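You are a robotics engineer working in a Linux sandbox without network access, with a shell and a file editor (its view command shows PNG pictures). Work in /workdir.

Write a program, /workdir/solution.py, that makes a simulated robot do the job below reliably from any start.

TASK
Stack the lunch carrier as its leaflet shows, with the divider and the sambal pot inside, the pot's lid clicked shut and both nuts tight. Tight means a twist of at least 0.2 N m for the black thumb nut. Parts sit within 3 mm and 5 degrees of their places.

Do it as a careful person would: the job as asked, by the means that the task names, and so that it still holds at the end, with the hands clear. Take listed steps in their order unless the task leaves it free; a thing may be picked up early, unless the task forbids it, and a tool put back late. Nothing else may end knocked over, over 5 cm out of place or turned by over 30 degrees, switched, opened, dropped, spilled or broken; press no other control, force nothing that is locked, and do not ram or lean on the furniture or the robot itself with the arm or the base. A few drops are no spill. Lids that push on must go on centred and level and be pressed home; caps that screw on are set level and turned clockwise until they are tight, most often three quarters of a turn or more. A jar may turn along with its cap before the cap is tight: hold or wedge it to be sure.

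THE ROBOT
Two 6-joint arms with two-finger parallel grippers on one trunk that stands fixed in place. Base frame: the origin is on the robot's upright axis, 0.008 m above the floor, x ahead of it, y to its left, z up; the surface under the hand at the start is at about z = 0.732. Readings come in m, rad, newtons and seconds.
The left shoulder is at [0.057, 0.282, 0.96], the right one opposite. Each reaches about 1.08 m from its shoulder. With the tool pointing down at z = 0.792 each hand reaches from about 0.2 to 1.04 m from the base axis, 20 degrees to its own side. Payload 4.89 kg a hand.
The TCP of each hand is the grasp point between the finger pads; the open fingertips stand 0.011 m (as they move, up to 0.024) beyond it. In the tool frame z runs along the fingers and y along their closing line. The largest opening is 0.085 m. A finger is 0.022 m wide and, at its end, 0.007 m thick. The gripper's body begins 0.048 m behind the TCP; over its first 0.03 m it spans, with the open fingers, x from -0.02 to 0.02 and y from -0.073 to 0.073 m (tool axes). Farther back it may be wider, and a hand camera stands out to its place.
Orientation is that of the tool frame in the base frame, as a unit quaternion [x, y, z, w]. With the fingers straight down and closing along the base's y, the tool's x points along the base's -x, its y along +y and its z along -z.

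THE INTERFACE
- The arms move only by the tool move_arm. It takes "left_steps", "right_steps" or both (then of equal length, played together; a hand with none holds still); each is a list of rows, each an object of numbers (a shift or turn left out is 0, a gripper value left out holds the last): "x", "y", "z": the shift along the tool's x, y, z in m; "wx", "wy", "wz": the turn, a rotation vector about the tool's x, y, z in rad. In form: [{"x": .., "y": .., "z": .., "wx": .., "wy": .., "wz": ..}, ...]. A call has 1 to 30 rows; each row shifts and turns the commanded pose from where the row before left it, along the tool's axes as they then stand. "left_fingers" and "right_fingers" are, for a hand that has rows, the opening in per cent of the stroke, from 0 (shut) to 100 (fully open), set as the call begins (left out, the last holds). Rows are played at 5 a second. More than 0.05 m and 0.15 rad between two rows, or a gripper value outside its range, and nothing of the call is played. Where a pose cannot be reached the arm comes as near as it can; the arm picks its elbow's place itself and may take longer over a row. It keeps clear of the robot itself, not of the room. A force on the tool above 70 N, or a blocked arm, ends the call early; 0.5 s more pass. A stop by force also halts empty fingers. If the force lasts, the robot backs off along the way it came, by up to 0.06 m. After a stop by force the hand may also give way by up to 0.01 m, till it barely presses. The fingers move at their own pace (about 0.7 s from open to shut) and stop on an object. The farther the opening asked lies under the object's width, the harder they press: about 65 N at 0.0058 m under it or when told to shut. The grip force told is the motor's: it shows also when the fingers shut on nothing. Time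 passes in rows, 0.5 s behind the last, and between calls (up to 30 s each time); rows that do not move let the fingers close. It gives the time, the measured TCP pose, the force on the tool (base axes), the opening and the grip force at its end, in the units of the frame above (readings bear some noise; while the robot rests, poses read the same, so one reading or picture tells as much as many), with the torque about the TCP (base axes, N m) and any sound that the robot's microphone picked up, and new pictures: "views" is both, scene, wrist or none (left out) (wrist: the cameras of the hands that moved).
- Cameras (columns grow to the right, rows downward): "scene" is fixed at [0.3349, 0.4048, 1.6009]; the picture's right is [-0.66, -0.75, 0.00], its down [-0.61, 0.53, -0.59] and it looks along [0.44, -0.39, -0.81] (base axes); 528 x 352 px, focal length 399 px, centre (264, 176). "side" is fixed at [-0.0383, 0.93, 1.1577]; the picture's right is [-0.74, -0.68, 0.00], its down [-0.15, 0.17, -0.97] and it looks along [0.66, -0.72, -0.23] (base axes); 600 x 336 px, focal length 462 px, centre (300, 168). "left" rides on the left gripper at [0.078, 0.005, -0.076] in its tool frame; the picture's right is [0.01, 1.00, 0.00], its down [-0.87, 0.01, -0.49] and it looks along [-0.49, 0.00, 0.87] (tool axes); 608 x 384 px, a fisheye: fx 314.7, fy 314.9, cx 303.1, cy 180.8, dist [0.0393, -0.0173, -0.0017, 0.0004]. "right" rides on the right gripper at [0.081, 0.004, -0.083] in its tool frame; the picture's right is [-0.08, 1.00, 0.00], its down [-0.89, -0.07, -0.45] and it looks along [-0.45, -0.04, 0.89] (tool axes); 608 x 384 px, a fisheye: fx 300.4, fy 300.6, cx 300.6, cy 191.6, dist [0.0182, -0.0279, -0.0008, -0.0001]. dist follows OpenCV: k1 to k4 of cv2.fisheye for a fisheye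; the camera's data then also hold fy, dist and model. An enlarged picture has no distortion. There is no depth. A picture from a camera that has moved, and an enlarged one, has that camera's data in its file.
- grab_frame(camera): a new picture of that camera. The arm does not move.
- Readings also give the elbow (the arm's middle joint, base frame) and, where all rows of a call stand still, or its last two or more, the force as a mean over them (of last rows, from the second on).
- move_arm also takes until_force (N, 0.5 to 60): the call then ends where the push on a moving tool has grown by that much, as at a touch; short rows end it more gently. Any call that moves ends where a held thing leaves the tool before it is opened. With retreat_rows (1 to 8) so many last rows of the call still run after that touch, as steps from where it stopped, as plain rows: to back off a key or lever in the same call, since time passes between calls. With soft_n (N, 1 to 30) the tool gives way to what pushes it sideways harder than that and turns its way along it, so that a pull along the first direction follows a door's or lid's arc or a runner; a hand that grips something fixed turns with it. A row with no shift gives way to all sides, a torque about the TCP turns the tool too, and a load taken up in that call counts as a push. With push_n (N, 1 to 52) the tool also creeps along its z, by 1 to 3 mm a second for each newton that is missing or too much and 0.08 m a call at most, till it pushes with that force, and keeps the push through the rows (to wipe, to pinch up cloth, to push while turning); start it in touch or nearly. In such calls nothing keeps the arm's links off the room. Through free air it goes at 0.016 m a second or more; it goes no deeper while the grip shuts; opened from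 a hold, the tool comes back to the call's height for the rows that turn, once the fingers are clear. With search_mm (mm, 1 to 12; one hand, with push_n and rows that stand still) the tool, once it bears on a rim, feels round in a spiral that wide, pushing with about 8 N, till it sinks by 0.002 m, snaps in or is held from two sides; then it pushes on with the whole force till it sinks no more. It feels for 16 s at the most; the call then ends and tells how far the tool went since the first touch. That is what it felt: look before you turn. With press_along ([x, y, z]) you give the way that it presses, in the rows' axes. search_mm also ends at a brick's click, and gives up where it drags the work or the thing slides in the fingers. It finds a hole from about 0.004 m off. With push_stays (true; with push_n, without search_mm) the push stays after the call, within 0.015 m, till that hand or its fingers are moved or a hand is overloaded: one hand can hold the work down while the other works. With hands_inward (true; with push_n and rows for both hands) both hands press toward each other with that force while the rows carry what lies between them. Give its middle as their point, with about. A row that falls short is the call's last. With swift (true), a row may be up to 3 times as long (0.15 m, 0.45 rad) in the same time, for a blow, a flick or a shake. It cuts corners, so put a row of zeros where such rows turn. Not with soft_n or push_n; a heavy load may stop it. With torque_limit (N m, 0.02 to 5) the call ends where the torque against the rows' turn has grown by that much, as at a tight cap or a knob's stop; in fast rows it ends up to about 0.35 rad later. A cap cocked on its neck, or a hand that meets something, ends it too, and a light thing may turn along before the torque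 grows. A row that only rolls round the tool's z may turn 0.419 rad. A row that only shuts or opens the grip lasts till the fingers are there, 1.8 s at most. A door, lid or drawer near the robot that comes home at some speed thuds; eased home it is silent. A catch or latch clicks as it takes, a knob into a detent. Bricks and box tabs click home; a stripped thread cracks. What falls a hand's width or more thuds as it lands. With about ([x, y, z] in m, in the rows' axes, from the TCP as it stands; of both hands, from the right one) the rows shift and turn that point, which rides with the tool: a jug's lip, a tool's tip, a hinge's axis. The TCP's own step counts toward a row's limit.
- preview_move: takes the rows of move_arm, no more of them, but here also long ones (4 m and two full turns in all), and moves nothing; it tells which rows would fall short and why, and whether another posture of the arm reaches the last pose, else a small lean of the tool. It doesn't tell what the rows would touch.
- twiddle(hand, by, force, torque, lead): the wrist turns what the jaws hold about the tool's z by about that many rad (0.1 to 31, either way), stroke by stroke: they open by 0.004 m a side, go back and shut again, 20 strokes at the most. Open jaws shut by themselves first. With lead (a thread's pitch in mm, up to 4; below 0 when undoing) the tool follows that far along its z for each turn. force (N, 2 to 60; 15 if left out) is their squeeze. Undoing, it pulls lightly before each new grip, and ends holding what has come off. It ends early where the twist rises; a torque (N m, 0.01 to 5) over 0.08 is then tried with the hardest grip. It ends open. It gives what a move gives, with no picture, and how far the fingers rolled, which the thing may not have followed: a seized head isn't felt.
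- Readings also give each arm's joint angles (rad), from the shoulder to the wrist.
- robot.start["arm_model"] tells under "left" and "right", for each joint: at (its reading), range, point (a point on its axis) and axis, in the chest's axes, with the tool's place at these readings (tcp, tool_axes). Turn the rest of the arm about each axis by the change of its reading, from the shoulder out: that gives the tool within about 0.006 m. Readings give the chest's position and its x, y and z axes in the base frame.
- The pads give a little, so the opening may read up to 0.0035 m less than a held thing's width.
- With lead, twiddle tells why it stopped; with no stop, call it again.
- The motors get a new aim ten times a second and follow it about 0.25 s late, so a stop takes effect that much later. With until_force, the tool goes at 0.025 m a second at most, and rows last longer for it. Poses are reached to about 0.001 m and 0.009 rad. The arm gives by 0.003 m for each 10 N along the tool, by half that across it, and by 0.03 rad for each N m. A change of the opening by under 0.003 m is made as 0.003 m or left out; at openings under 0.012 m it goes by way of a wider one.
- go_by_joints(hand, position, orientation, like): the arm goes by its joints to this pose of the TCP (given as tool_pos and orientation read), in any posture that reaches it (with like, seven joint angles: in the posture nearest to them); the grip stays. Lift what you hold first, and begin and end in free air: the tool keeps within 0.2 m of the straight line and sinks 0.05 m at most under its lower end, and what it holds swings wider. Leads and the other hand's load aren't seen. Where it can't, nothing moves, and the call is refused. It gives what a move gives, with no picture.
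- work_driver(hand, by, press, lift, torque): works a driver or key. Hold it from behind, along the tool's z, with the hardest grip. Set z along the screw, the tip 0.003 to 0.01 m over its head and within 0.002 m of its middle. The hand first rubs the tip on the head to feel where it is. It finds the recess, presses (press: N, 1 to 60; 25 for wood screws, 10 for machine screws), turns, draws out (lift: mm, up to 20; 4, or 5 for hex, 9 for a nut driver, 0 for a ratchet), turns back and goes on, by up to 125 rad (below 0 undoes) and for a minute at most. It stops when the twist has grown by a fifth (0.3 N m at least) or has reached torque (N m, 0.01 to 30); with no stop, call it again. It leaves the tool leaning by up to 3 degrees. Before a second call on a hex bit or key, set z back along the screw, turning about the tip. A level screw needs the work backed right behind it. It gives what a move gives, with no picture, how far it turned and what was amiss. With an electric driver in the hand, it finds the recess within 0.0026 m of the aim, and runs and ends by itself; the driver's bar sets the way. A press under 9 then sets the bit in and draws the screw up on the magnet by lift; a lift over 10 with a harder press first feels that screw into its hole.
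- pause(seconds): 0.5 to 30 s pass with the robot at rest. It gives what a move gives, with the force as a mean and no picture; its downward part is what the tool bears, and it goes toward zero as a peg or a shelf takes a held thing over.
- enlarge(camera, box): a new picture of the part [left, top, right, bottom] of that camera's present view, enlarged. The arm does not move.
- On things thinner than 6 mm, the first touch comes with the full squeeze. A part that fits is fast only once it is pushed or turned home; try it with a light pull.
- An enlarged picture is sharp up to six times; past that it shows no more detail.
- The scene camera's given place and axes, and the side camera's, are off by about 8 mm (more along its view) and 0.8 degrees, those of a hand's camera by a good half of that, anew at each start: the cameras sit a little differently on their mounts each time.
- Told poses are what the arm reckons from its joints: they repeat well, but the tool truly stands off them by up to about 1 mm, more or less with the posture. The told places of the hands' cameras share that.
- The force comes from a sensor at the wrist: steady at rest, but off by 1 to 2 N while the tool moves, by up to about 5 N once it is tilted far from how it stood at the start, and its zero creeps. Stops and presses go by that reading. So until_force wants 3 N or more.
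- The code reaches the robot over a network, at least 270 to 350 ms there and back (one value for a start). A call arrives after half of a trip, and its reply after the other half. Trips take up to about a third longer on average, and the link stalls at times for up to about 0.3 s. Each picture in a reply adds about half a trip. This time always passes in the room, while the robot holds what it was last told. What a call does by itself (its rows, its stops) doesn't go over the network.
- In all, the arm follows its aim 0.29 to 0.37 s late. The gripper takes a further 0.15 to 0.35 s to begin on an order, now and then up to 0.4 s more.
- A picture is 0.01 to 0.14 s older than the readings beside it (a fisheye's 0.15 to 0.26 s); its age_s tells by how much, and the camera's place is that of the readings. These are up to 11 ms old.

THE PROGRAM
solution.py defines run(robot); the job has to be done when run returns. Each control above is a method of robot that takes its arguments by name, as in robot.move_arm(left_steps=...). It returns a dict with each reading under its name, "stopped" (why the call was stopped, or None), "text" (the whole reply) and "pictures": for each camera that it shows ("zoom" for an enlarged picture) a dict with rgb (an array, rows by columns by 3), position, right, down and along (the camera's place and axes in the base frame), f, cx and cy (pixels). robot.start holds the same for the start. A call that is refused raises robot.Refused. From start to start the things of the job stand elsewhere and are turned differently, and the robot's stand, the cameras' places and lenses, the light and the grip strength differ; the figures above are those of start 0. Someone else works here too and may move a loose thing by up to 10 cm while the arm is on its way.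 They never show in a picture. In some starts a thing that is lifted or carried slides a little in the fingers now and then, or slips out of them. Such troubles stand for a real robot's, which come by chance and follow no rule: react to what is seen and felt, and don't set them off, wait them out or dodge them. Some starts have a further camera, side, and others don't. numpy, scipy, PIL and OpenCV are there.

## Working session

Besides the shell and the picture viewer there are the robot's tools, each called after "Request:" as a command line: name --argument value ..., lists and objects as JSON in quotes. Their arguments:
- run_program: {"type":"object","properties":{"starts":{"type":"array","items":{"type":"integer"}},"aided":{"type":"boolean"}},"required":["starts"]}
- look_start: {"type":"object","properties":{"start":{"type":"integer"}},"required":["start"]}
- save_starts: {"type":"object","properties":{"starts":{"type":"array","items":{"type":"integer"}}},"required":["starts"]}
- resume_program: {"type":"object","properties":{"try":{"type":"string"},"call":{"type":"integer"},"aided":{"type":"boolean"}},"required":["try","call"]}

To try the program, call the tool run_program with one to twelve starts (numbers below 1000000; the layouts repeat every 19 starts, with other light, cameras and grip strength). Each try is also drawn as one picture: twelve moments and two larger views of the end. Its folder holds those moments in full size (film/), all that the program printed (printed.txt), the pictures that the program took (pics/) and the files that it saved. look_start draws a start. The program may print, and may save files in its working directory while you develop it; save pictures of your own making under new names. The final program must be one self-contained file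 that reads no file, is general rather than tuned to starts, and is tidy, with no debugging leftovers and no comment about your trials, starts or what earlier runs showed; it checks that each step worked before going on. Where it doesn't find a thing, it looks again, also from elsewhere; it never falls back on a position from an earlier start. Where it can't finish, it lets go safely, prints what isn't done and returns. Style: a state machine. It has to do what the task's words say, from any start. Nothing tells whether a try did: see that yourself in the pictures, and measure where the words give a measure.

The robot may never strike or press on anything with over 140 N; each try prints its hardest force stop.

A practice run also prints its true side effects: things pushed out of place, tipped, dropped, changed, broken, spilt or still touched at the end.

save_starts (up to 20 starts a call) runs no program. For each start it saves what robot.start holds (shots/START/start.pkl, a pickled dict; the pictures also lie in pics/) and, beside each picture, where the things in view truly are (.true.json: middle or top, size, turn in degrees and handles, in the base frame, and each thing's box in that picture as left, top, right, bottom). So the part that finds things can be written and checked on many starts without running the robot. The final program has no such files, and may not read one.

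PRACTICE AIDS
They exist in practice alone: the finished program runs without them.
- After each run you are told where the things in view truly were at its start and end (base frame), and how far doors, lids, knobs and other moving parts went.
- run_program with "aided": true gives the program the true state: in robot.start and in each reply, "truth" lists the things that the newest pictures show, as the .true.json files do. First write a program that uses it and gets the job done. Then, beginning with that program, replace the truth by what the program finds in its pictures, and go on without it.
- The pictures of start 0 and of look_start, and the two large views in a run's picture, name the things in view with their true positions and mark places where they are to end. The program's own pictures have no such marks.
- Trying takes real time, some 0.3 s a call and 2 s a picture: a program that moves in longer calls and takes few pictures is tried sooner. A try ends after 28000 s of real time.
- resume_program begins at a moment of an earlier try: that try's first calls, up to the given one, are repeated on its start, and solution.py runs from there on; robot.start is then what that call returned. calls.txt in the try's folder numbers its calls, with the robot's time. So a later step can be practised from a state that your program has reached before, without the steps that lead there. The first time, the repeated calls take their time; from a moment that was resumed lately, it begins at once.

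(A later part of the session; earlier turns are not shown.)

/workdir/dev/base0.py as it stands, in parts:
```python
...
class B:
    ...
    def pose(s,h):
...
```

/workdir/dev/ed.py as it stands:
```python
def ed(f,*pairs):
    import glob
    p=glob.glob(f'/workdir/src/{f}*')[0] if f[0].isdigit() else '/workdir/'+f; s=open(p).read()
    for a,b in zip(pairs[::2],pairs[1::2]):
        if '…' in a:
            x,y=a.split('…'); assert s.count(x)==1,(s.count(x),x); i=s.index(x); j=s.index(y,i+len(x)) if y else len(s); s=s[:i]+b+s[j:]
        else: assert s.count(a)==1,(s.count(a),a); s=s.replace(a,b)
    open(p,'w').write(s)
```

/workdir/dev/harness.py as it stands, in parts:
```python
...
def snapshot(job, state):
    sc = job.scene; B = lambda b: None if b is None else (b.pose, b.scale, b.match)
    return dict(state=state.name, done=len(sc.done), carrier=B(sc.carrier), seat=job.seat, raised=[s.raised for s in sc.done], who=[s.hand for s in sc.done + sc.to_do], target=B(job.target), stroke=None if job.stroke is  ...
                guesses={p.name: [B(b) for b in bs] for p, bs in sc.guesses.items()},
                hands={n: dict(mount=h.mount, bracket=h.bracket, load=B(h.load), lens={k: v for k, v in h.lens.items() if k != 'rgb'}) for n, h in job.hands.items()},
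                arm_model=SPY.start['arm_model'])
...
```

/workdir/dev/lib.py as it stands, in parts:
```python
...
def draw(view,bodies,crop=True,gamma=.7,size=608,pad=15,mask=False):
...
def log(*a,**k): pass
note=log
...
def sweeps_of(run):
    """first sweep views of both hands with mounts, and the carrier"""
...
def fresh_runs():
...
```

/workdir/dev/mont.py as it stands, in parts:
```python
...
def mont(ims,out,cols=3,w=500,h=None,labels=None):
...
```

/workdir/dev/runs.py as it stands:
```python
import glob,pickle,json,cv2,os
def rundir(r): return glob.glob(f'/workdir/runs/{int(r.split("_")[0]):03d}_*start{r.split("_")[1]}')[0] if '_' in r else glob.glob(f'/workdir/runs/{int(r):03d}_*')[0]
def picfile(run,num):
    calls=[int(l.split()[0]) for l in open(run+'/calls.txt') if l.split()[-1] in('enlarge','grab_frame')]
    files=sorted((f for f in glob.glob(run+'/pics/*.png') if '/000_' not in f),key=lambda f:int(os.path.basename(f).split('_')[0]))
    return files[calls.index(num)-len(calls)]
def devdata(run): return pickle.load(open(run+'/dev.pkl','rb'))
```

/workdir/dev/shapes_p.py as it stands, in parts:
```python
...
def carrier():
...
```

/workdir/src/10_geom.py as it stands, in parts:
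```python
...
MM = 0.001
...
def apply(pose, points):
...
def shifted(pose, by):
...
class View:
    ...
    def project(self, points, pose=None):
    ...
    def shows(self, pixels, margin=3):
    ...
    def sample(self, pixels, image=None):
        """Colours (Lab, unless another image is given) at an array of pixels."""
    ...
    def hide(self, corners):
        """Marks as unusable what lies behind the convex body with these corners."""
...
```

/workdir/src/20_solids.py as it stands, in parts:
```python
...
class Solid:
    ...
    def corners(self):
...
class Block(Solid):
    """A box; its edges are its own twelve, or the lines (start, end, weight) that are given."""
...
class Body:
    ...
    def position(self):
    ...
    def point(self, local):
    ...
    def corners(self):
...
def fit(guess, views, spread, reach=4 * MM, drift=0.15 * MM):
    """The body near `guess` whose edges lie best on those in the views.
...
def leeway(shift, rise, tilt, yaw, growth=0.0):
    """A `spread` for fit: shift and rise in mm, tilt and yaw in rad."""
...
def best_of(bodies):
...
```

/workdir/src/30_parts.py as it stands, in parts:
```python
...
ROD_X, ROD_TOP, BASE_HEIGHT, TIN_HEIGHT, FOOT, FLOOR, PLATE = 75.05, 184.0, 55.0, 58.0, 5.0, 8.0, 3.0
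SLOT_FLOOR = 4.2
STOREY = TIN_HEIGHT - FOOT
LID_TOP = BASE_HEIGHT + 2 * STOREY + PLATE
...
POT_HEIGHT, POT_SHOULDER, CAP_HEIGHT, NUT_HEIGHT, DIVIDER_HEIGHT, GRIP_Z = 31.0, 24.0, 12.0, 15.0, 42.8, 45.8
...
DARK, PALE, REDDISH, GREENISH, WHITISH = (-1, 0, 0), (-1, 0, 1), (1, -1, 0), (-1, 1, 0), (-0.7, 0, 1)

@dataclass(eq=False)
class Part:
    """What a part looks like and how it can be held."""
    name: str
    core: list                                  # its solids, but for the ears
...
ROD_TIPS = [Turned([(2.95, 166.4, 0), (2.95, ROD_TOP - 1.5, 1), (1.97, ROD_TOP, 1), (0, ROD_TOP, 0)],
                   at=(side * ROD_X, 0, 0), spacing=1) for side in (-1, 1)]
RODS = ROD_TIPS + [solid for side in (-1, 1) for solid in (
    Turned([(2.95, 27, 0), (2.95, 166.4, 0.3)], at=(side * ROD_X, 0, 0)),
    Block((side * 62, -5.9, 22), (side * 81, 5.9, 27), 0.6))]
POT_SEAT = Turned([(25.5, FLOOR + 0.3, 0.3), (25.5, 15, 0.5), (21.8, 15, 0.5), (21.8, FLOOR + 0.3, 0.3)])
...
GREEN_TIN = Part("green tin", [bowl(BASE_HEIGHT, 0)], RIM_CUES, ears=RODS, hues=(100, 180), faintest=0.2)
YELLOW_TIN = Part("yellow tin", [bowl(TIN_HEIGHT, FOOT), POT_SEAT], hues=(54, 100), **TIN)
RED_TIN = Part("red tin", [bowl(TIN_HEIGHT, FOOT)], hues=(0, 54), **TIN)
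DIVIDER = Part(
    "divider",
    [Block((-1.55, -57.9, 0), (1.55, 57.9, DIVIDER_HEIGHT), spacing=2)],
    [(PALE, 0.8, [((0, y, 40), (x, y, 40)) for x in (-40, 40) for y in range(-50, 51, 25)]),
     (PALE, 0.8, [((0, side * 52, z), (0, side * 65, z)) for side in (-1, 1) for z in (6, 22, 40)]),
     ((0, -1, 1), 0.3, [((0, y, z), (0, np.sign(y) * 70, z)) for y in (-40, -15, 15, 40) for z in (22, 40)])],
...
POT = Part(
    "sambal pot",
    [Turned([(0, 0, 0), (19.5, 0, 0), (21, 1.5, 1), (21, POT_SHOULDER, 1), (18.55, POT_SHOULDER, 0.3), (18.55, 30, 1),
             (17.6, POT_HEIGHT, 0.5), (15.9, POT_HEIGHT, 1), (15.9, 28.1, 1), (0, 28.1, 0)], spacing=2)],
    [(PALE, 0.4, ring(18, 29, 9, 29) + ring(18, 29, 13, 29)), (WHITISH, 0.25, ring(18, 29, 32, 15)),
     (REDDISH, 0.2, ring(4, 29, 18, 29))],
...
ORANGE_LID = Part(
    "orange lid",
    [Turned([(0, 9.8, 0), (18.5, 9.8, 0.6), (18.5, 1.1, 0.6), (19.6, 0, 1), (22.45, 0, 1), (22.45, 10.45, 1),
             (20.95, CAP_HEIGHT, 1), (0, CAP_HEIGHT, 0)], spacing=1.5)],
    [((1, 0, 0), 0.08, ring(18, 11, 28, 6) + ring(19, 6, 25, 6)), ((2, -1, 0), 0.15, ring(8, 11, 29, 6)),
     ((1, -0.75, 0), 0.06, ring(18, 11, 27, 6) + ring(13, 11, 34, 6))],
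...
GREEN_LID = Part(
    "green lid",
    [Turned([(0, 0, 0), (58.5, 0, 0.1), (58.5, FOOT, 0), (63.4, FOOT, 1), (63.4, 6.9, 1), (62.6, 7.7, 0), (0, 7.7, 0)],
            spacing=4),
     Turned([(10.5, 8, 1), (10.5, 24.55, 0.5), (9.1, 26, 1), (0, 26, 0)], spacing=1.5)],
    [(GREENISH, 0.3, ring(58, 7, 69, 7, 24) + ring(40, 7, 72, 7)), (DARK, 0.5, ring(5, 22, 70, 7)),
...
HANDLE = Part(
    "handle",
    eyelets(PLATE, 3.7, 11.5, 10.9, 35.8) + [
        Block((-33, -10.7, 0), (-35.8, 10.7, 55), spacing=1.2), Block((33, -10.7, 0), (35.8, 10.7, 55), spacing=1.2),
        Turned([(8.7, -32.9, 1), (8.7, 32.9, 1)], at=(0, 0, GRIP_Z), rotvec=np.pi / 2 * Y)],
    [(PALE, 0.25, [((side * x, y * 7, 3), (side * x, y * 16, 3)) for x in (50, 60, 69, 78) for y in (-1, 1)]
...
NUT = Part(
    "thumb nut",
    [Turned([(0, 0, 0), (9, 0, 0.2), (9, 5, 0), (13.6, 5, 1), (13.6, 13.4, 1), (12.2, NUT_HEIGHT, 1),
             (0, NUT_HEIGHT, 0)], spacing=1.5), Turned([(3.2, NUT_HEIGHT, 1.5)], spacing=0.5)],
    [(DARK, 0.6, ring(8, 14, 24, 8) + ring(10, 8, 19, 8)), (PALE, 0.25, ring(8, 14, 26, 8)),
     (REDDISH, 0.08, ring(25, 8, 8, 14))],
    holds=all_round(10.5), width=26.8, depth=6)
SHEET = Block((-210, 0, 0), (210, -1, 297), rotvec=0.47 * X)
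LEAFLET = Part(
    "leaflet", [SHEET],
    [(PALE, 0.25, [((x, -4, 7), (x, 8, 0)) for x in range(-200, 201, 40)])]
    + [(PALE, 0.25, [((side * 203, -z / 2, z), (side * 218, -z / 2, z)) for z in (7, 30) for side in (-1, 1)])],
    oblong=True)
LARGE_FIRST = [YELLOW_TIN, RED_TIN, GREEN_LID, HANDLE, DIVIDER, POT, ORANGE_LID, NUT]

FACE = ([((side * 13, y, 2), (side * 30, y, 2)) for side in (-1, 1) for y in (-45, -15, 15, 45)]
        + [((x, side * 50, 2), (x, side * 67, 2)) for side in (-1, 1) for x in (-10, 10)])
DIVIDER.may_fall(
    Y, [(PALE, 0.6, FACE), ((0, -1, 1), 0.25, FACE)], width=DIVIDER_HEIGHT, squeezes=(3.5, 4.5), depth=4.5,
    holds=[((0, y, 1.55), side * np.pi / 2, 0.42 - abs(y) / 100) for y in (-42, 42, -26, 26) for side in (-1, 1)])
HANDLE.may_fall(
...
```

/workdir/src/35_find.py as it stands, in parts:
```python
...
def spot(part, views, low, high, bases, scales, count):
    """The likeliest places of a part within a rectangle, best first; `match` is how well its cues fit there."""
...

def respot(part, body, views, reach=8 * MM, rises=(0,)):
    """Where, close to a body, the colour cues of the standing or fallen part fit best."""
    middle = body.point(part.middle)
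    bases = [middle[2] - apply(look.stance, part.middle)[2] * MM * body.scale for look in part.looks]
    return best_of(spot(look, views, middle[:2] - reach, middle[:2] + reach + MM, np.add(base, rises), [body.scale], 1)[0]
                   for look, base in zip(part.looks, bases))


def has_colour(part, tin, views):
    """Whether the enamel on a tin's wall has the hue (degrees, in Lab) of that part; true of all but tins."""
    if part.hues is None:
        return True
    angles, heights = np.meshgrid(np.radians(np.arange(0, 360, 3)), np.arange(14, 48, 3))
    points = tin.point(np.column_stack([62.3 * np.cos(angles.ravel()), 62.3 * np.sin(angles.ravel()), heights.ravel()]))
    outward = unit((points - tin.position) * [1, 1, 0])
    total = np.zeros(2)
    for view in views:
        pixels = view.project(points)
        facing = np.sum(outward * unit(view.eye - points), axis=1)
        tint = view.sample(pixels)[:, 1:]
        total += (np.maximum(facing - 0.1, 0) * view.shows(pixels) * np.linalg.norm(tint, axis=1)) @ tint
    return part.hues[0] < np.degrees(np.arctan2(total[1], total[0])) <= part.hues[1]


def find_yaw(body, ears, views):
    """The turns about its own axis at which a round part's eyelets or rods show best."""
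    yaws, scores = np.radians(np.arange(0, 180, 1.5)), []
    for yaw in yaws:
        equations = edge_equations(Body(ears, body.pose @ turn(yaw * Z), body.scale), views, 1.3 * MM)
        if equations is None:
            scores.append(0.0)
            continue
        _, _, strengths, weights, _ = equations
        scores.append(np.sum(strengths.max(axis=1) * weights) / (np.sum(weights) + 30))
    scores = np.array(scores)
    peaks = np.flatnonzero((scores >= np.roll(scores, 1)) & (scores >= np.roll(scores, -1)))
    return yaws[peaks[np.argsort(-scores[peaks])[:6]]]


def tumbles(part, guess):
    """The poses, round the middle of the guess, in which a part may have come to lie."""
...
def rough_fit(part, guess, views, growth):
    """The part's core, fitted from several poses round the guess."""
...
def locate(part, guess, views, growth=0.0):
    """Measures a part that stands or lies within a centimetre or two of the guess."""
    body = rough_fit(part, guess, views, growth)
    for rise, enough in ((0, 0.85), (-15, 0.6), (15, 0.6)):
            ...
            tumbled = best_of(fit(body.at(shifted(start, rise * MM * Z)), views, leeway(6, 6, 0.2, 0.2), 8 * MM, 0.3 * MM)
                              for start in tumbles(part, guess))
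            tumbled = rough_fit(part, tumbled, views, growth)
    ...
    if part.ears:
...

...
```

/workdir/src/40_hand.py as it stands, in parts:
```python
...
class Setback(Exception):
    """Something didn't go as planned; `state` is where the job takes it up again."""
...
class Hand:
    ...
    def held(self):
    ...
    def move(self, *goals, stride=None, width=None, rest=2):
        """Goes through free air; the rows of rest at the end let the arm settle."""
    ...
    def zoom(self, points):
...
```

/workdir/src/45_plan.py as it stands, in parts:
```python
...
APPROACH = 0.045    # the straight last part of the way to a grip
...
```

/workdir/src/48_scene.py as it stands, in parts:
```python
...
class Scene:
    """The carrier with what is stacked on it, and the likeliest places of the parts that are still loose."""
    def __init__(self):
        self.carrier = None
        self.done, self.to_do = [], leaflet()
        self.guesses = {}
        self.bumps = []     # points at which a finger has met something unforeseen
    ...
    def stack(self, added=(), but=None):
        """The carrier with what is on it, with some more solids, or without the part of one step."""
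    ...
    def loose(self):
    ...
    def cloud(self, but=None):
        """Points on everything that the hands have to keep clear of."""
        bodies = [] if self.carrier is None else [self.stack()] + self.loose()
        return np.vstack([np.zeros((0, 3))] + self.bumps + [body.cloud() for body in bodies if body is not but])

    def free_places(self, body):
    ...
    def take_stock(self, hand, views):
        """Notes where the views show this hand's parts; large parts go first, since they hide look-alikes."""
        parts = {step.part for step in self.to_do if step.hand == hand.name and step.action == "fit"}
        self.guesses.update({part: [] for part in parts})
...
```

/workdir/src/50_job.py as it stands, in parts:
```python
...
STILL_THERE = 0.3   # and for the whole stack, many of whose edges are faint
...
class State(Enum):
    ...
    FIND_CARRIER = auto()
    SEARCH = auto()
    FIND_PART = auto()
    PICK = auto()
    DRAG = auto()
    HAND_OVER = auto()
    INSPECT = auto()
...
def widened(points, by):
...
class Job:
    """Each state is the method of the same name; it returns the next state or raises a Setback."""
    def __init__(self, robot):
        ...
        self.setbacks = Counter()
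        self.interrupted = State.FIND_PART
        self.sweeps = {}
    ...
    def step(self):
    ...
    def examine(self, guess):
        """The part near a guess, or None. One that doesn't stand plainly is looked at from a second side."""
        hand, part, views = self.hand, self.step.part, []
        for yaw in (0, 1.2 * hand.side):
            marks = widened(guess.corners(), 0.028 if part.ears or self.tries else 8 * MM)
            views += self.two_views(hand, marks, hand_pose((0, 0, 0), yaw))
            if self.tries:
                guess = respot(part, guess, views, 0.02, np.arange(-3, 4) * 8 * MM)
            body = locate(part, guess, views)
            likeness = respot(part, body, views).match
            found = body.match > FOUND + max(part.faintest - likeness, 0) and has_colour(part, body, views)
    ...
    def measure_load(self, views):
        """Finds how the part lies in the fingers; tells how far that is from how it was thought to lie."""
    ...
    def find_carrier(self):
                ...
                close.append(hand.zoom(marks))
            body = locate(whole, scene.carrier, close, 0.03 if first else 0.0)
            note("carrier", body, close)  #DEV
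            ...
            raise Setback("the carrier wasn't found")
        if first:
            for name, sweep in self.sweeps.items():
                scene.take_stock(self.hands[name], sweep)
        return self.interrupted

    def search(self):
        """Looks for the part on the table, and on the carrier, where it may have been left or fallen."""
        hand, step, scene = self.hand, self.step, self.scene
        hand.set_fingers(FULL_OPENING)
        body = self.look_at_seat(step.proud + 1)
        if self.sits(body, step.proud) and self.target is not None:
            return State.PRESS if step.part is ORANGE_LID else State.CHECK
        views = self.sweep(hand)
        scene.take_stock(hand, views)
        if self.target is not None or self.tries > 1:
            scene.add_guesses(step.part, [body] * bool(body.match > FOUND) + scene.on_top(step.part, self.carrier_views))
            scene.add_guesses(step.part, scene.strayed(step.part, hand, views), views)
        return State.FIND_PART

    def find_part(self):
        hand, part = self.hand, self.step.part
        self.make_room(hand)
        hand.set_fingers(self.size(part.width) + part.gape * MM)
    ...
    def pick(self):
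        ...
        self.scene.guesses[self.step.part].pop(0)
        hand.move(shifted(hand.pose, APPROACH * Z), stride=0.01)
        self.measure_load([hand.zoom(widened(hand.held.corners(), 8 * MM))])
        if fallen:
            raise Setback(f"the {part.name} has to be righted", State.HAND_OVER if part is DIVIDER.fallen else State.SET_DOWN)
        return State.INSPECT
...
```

View /tmp/v/a.png

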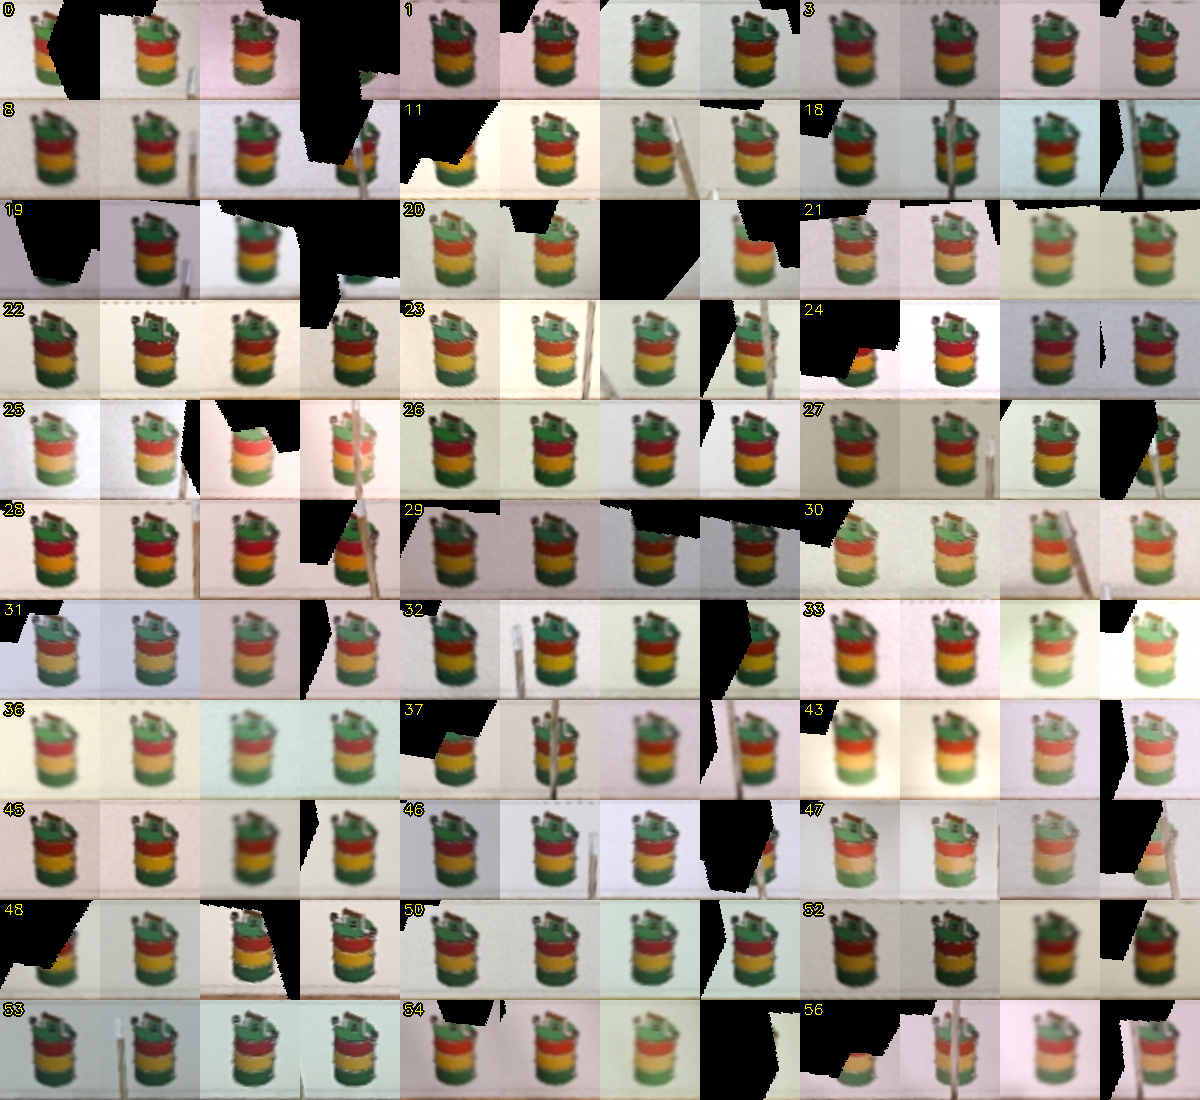

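```bash
cd /workdir && . dev/env; python - <<'E'
from ed import ed
ed('30','SHEET = Block(…LARGE_FIRST = [','LARGE_FIRST = [',
'''

@dataclass(eq=False)
class Step:''','''
SHEET = Block((-210, 0, 0), (210, -1, 297), rotvec=0.47 * X)
LEAFLET = Part(
    "leaflet", [SHEET],
    [(PALE, 0.25, [((x, -4, 7), (x, 8, 0)) for x in range(-200, 201, 40)]),
     (PALE, 0.25, [((side * 203, -z / 2, z), (side * 218, -z / 2, z)) for z in (7, 30) for side in (-1, 1)])],
    oblong=True)
# The lower and the upper loose tin in the leaflet's picture of the finished stack.
PICTURED_TINS = apply(SHEET.pose, [[(x, 0, z) for x in range(13, 38, 4)] for z in (31, 48)])


@dataclass(eq=False)
class Step:''',
'def leaflet():…            *nuts, replace(nuts[1]','''def steps_for(tins):
    """The leaflet's steps, with the loose tins in this order from below.

    One nut is started before the other is tightened, lest that one lever the lid up."""
    steps = [Step(DIVIDER, "right", SLOT_FLOOR * Z, BASE_HEIGHT - SLOT_FLOOR, GREEN_TIN.solids)]
    base = BASE_HEIGHT - FOOT
    for tin in tins:
        steps.append(Step(tin, "left", base * Z, ROD_TOP - EARS_Z - base, GREEN_TIN.solids))
        if POT_SEAT in tin.core:
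            pot = Step(POT, "right", (base + FLOOR) * Z, 7, steps[-1].solids)
            steps += [pot, Step(ORANGE_LID, "right", pot.seat + POT_SHOULDER * Z, POT_HEIGHT - POT_SHOULDER, pot.solids, 2)]
        base += STOREY
    nuts = [Step(NUT, "right", tip.pose[:3, 3] + (LID_TOP + PLATE) * Z, ROD_TOP - LID_TOP - PLATE, [tip], 8)
            for tip in ROD_TIPS]
    return [*steps, Step(GREEN_LID, "right", base * Z, ROD_TOP - FOOT - base, RODS),
            Step(HANDLE, "right", LID_TOP * Z, ROD_TOP - LID_TOP, RODS, 2),
''',
'SLOT_FLOOR = 4.2','SLOT_FLOOR, EARS_Z = 4.2, 41.0')
ed('35','def respot(…def has_colour','''def respot(part, body, views, reach=8 * MM, rises=(0,)):
    """Where, close to a body, the colour cues fit best: those of the standing part, and those of the fallen one."""
    middle = body.point(part.middle)
    bases = [middle[2] - apply(look.stance, part.middle)[2] * MM * body.scale for look in part.looks]
    return [spot(look, views, middle[:2] - reach, middle[:2] + reach + MM, np.add(base, rises), [body.scale], 1)[0]
            for look, base in zip(part.looks, bases)]


''',
'def find_yaw(','''def pictured_tins(leaflet, views):
    """The loose tins in the order, from below, in which the leaflet shows them; None if the views don't tell."""
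    redder = []
    for view in views:
        pixels = view.project(leaflet.point(PICTURED_TINS))
        lower, upper = np.log(view.sample(pixels, view.rgb) + 12.0) @ REDDISH
        redder += list((upper - lower)[view.shows(pixels).all(axis=0)])
    log("pictured", len(redder), np.median(redder) if redder else 0)  #DEV
    if len(redder) < 5 or abs(np.median(redder)) < 0.1:
        return None
    return [YELLOW_TIN, RED_TIN] if np.median(redder) > 0 else [RED_TIN, YELLOW_TIN]


def find_yaw(''',
'def locate(…    for rise, enough','''def locate(part, guesses, views, growth=0.0):
    """Measures a part that stands or lies within a centimetre or two of the guesses."""
    body = best_of(rough_fit(part, guess, views, growth) for guess in guesses)
''',
'for start in tumbles(part, guess))','for start in tumbles(part, best_of(guesses)))')
ed('48','''        self.carrier = None
        self.done, self.to_do = [], leaflet()
''','''        self.carrier = self.leaflet = None
        self.done, self.to_do = [], steps_for([YELLOW_TIN, RED_TIN])
''',
'''self.stack()] + self.loose()
        return np.vstack([np.zeros((0, 3))] + self.bumps + [body.cloud() for body in bodies if body is not but])
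''','''self.stack(), self.leaflet] + self.loose()
        return np.vstack([np.zeros((0, 3))] + self.bumps + [body.cloud() for body in bodies if body not in (None, but)])
''',
'''        parts = {step.part for''','''        for view in views:
            view.hide(self.leaflet.cloud())
        parts = {step.part for''')
ed('50','    SEARCH = auto()\n','    READ_LEAFLET = auto()\n    SEARCH = auto()\n','    DRAG = auto()\n','    LIFT = auto()\n    DRAG = auto()\n',
'self.interrupted = State.FIND_PART','self.interrupted = State.READ_LEAFLET',
'''        hand, part, views = self.hand, self.step.part, []
        for yaw in (0, 1.2 * hand.side):
            marks = widened(guess.corners(),''','''        hand, part, guesses, views = self.hand, self.step.part, [guess], []
        for yaw in (0, 1.2 * hand.side):
            marks = widened(best_of(guesses).corners(),''',
'guess = respot(part, guess, views, 0.02','guesses = respot(part, best_of(guesses), views, 0.02',
'locate(part, guess, views)\n            likeness = respot(part, body, views).match','locate(part, guesses, views)\n            likeness = best_of(respot(part, body, views)).match',
'locate(whole, scene.carrier, close','locate(whole, [scene.carrier], close',
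'''        if first:
            for name, sweep in self.sweeps.items():
                scene.take_stock(self.hands[name], sweep)
        return self.interrupted
''','''        return self.interrupted

    def read_leaflet(self):
        """Finds the leaflet behind the carrier and takes the steps from it; then notes where the parts lie."""
        scene, (x, y, table) = self.scene, self.scene.carrier.position
        if self.tries:
            self.sweeps = {hand.name: self.sweep(hand) for hand in self.hands.values()}
        views = sum(self.sweeps.values(), [])
        guesses = spot(LEAFLET, views, (x + 0.05, y - 0.18), (x + 0.34, y + 0.18), [table], [1.0], 2)
        leaflet = max((fit(guess, views, leeway(6, 1, 0, 0.05), 12 * MM) for guess in guesses), key=lambda body: body.evidence)
        tins = pictured_tins(leaflet, views)
        note("leaflet", leaflet, views)  #DEV
        if leaflet.match < STILL_THERE or tins is None:
            raise Setback("the leaflet couldn't be read")
        scene.leaflet, scene.to_do = leaflet, steps_for(tins)
        for name, sweep in self.sweeps.items():
            scene.take_stock(self.hands[name], sweep)
        return State.FIND_PART
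''',
'''        hand.move(shifted(hand.pose, APPROACH * Z), stride=0.01)
        self.measure_load([hand.zoom(widened(hand.held.corners(), 8 * MM))])
        if fallen:
''','''        return State.LIFT

    def lift(self):
        hand, part = self.hand, self.part
        hand.move(shifted(hand.pose, (self.target.position[2] + APPROACH - hand.held.position[2]) * Z), stride=0.01)
        self.measure_load([hand.zoom(widened(hand.held.corners(), 8 * MM))])
        if part is not self.step.part:
''')
E
sed -i 's/carrier=B(sc.carrier), seat/carrier=B(sc.carrier), leaflet=B(sc.leaflet), seat/; s/job.seat = S\[.seat.\]/job.seat = S["seat"]; sc.leaflet = B(LEAFLET.solids, S.get("leaflet"))/' dev/harness.py
cat > dev/t_leaf.py <<'E'
from lib import *
import lib
for s,r in fresh_runs().items():
    sw,car=sweeps_of(r);out=[]
    lib.log=lambda *a:out.append(a)
    j=Job.__new__(Job);j.scene=Scene();j.scene.carrier=car;j.sweeps=sw;j.setbacks=Counter();j.hands={}
    for n in sw: h=Hand.__new__(Hand);h.name=n;h.side=1 if n=='left' else -1;j.hands[n]=h
    j.read_leaflet();T=[t for k,v in sorted(devdata(r)['truth'].items()) if k<45 for t in v];res=''
    for p,g in j.scene.guesses.items():
        tr=np.array([t['centre'] for t in T if p.name in t['name']]);n=1+(p is NUT)
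        ok=[np.linalg.norm(tr[:,:2]-b.position[:2],axis=1).min()<.015 for b in g]
        res+=f" {p.name[:3]} {g[n-1].match:.2f}/{g[n].match if len(g)>n else 0:.2f}"+('' if all(ok[:n]) else ' WRONG')
    print(s,f'{j.scene.leaflet.match:.2f} n{out[0][1]} {out[0][2]:.2f}',j.scene.to_do[1].part.name[:3],res.replace('0.','.'),flush=True)
E
python dev/t_leaf.py
```

```text
Traceback (most recent call last):
  File "/workdir/dev/t_leaf.py", line 1, in <module>
    from lib import *
  File "/workdir/dev/lib.py", line 4, in <module>
    for _f in sorted(glob.glob('/workdir/src/*.py')): exec(compile(open(_f).read(),_f,'exec'))
                                                           ~~~~~~~^^^^^^^^^^^^^^^^^^^^^^^^^^^
  File "/workdir/src/30_parts.py", line 154
    LARGE_FIRST = [LARGE_FIRST = [YELLOW_TIN, RED_TIN, GREEN_LID, HANDLE, DIVIDER, POT, ORANGE_LID, NUT]
                  ^
SyntaxError: '[' was never closed
```

```bash
cd /workdir && . dev/env; sed -i 's/LARGE_FIRST = \[LARGE_FIRST = \[/LARGE_FIRST = [/' src/30_parts.py; python dev/t_leaf.py
```

```text
0 0.77 n16 0.97 yel  red .67/.00 yel .63/.24 sam .80/.28 ora .94/.53 gre .81/.00 han .70/.42 div .78/.00 thu .86/.37
1 0.74 n42 0.89 yel  red .71/.22 yel .69/.00 sam .78/.00 ora .92/.51 gre .92/.46 han .79/.41 div .73/.52 thu .88/.42
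3 0.77 n49 0.79 yel  red .59/.00 yel .66/.00 sam .73/.28 ora .90/.59 gre .93/.00 han .81/.36 div .72/.00 thu .83/.37
8 0.78 n40 0.77 yel  red .66/.00 yel .68/.00 sam .87/.00 ora .94/.53 gre .91/.44 han .79/.41 div .70/.41 thu .82/.33
11 0.81 n22 0.76 yel  red .62/.00 yel .75/.22 sam .78/.00 ora .88/.51 gre .85/.00 han .53/.47 WRONG div .51/.00 thu .52/.38
18 0.79 n33 0.93 yel  red .67/.00 yel .68/.00 sam .88/.27 ora .93/.63 gre .90/.00 han .78/.63 div .76/.27 thu .92/.35Traceback (most recent call last):
  File "/workdir/dev/t_leaf.py", line 8, in <module>
    j.read_leaflet();T=[t for k,v in sorted(devdata(r)['truth'].items()) if k<45 for t in v];res=''
    ~~~~~~~~~~~~~~^^
  File "/workdir/src/50_job.py", line 340, in read_leaflet
    raise Setback("the leaflet couldn't be read")
lib.Setback: the leaflet couldn't be read
```

```bash
cd /workdir && . dev/env; cat > /tmp/t.py <<'E'
from lib import *
import lib
R=fresh_runs()
sw,car=sweeps_of(R[19]);V=sw['left']+sw['right'];x,y,z=car.position
lib.log=print
for g in spot(LEAFLET, V, (x + 0.05, y - 0.18), (x + 0.34, y + 0.18), [z], [1.0], 3):
    f=fit(g, V, leeway(6, 1, 0, 0.05), 12 * MM);print(g.position,g.match,f.position,f.match,f.evidence,pictured_tins(f,V) is None)
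sw,car=sweeps_of(R[11])
j=Job.__new__(Job);j.scene=Scene();j.scene.carrier=car;j.sweeps=sw;j.setbacks=Counter();j.hands={}
for n in sw: h=Hand.__new__(Hand);h.name=n;h.side=1 if n=='left' else -1;j.hands[n]=h
j.read_leaflet()
print({t['name']:t['centre'] for k,v in sorted(devdata(R[11])['truth'].items()) if k<45 for t in v})
mont([draw(v,[j.scene.leaflet],crop=False,mask=True)[:390] for v in V[1::2]],'/tmp/v/a.png',2,500)
E
python /tmp/t.py
```

```text
pictured 14 0.7740120174236833
[1.01 0.11 0.73] 0.8315572738647461 [1.01 0.1  0.73] 0.7953447146126166 701.4940382883278 False
pictured 32 -0.01879500580878446
[ 0.93 -0.07  0.73] 0.6989962458610535 [ 0.92 -0.07  0.74] 0.4120259532251778 733.8182226940417 True
pictured 20 -0.0021679188351941825
[ 1.   -0.04  0.73] 0.6790268421173096 [ 1.   -0.04  0.74] 0.47824134855340544 627.4526493020679 True
pictured 22 0.7646458654531507
stock yellow tin [([0.81, 0.316, 0.758], 0.75), ([0.926, -0.086, 0.758], 0.22)]
stock red tin [([0.62, 0.19, 0.758], 0.62)]
stock green lid [([0.948, -0.236, 0.758], 0.85)]
stock handle [([0.938, -0.36, 0.758], 0.53), ([0.836, -0.258, 0.758], 0.47), ([1.008, -0.344, 0.748], 0.41), ([0.852, -0.416, 0.758], 0.38)]
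stock divider [([0.986, -0.34, 0.748], 0.51)]
stock sambal pot [([0.678, -0.008, 0.748], 0.78)]
stock orange lid [([0.772, -0.274, 0.758], 0.88), ([1.01, -0.3, 0.758], 0.51), ([0.956, -0.264, 0.758], 0.42), ([0.682, -0.004, 0.758], 0.34), ([0.93, -0.216, 0.758], 0.33), ([1.026, -0.356, 0.758], 0.3)]
stock thumb nut [([0.714, -0.346, 0.748], 0.92), ([0.854, -0.374, 0.758], 0.52), ([0.938, -0.358, 0.758], 0.38), ([1.028, -0.328, 0.748], 0.37), ([0.97, -0.356, 0.748], 0.35), ([1.006, -0.33, 0.758], 0.32)]
{'green tin': [0.83, -0.03, 0.842], 'blue divider': [0.974, -0.34, 0.779], 'yellow tin': [0.81, 0.316, 0.786], 'sambal pot': [0.679, -0.007, 0.763], 'red tin': [0.621, 0.188, 0.786], 'green lid': [0.946, -0.236, 0.77], 'carrying handle': [0.832, -0.255, 0.786], 'orange lid': [0.772, -0.272, 0.763], 'black thumb nut': [0.714, -0.347, 0.754], 'tin board': [0.741, 0.227, 0.751], 'checked tea towel': [0.672, 0.524, 0.769], 'lunch carrier leaflet': [1.06, 0.055, 0.879], 'lid board': [0.879, -0.273, 0.759]}
```

View /tmp/v/a.png

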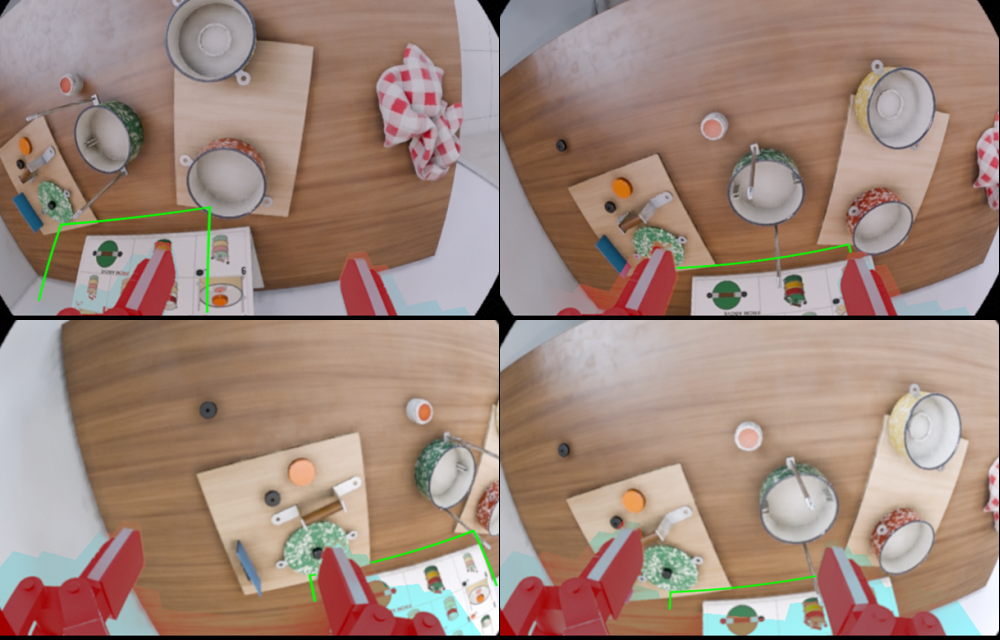

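```bash
cd /workdir && . dev/env; python - <<'E'
from ed import ed
ed('50','max((fit(guess, views, leeway(6, 1, 0, 0.05), 12 * MM) for guess in guesses), key=lambda body: body.evidence)','best_of(fit(guess, views, leeway(6, 1, 0, 0.05), 12 * MM) for guess in guesses)','[table], [1.0], 2)','[table], [1.0], 4)')
E
python dev/t_leaf.py
```

```text
0 0.77 n16 0.97 yel  red .67/.00 yel .63/.24 sam .80/.28 ora .94/.53 gre .81/.00 han .70/.42 div .78/.00 thu .86/.37
1 0.74 n42 0.89 yel  red .71/.22 yel .69/.00 sam .78/.00 ora .92/.51 gre .92/.46 han .79/.41 div .73/.52 thu .88/.42
3 0.77 n49 0.79 yel  red .59/.00 yel .66/.00 sam .73/.28 ora .90/.59 gre .93/.00 han .81/.36 div .72/.00 thu .83/.37
8 0.78 n40 0.77 yel  red .66/.00 yel .68/.00 sam .87/.00 ora .94/.53 gre .91/.44 han .79/.41 div .70/.41 thu .82/.33
11 0.81 n22 0.76 yel  red .62/.00 yel .75/.22 sam .78/.00 ora .88/.51 gre .85/.00 han .53/.47 WRONG div .51/.00 thu .52/.38
18 0.79 n33 0.93 yel  red .67/.00 yel .68/.00 sam .88/.27 ora .93/.63 gre .90/.00 han .78/.63 div .76/.27 thu .92/.35
19 0.80 n14 0.77 yel  red .70/.00 yel .73/.00 sam .85/.28 ora .93/.49 gre .84/.00 han .69/.42 div .74/.27 thu .87/.38
20 0.77 n27 0.64 yel  red .72/.00 yel .71/.00 sam .72/.00 ora .94/.42 gre .90/.00 han .81/.36 div .76/.46 thu .86/.38
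21 0.75 n28 0.58 yel  red .72/.00 yel .65/.00 sam .77/.28 ora .91/.35 gre .79/.00 han .72/.37 div .74/.00 thu .75/.34
22 0.78 n49 0.81 yel  red .68/.00 yel .72/.00 sam .47/.00 ora .91/.53 gre .93/.00 han .82/.45 div .84/.46 thu .88/.37
23 0.79 n35 0.66 yel  red .64/.00 yel .67/.00 sam .78/.00 ora .89/.30 gre .89/.00 han .58/.46 div .73/.00 thu .86/.32
24 0.86 n31 0.99 yel  red .77/.00 yel .73/.00 sam .74/.00 ora .93/.39 gre .89/.00 han .79/.45 div .71/.00 thu .86/.31
25 0.85 n28 0.62 yel  red .54/.00 yel .74/.00 sam .76/.00 ora .77/.53 gre .90/.00 han .58/.50 div .87/.00 thu .88/.35
26 0.80 n42 1.00 yel  red .71/.00 yel .79/.00 sam .88/.00 ora .91/.51 gre .92/.00 han .67/.48 div .79/.30 thu .90/.37
27 0.83 n33 0.82 yel  red .59/.00 yel .64/.00 sam .79/.00 ora .81/.60 gre .90/.40 han .69/.44 div .51/.00 thu .76/.35
28 0.79 n42 1.18 yel  red .67/.00 yel .75/.00 sam .83/.00 ora .92/.45 gre .90/.00 han .81/.35 div .74/.28 thu .78/.33
29 0.81 n28 0.82 yel  red .67/.00 yel .65/.00 sam .81/.00 ora .92/.36 gre .84/.00 han .78/.40 div .59/.00 thu .84/.30
30 0.83 n35 0.62 yel  red .73/.00 yel .73/.21 sam .84/.00 ora .90/.60 gre .87/.00 han .59/.56 div .83/.30 thu .88/.39
31 0.80 n35 0.61 yel  red .61/.00 yel .64/.00 sam .84/.00 ora .88/.43 gre .90/.00 han .58/.41 div .73/.00 thu .86/.33
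32 0.81 n34 0.87 yel  red .65/.00 yel .73/.00 sam .81/.25 ora .93/.44 gre .91/.00 han .74/.36 div .56/.27 thu .89/.39
33 0.76 n49 0.58 yel  red .71/.00 yel .60/.00 sam .56/.25 ora .64/.36 gre .91/.00 han .68/.41 div .77/.00 thu .72/.32
36 0.73 n42 0.56 yel  red .64/.00 yel .46/.00 sam .58/.00 ora .89/.38 gre .76/.00 han .57/.37 div .70/.00 thu .64/.27
37 0.74 n42 0.66 yel  red .73/.00 yel .78/.21 sam .79/.00 ora .83/.52 gre .88/.00 han .82/.61 div .67/.00 thu .83/.34
43 0.85 n28 0.51 yel  red .60/.00 yel .71/.00 sam .78/.30 ora .92/.43 gre .89/.40 han .47/.45 div .76/.00 thu .89/.49
45 0.81 n37 0.76 yel  red .65/.00 yel .63/.00 sam .87/.00 ora .94/.46 gre .91/.00 han .61/.41 div .70/.00 thu .81/.32
46 0.82 n30 0.78 yel  red .67/.00 yel .71/.00 sam .83/.00 ora .92/.63 gre .88/.40 han .62/.36 div .59/.41 thu .75/.30
47 0.69 n41 0.55 yel  red .68/.00 yel .70/.00 sam .67/.00 ora .92/.43 gre .88/.00 han .61/.00 div .66/.00 thu .75/.33
48 0.56 n23 0.69 yel  red .61/.00 yel .59/.00 sam .80/.00 ora .91/.41 gre .86/.00 han .67/.41 div .56/.00 thu .79/.30
50 0.80 n35 0.78 yel  red .62/.00 yel .66/.22 sam .86/.00 ora .91/.48 gre .89/.00 han .67/.43 div .78/.45 thu .84/.35
52 0.75 n35 0.84 yel  red .60/.00 yel .66/.00 sam .71/.00 ora .92/.59 gre .92/.00 han .82/.45 div .84/.29 thu .68/.36
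53 0.73 n35 0.68 yel  red .65/.00 yel .74/.00 sam .71/.29 ora .93/.47 gre .87/.00 han .73/.00 div .68/.00 thu .75/.37
54 0.82 n34 0.76 yel  red .75/.00 yel .71/.00 sam .82/.29 ora .92/.45 gre .92/.41 han .74/.44 div .61/.42 thu .87/.39
56 0.81 n21 0.52 yel  red .65/.00 yel .62/.00 sam .77/.00 ora .69/.60 gre .86/.00 han .76/.48 div .61/.00 thu .82/.33
```

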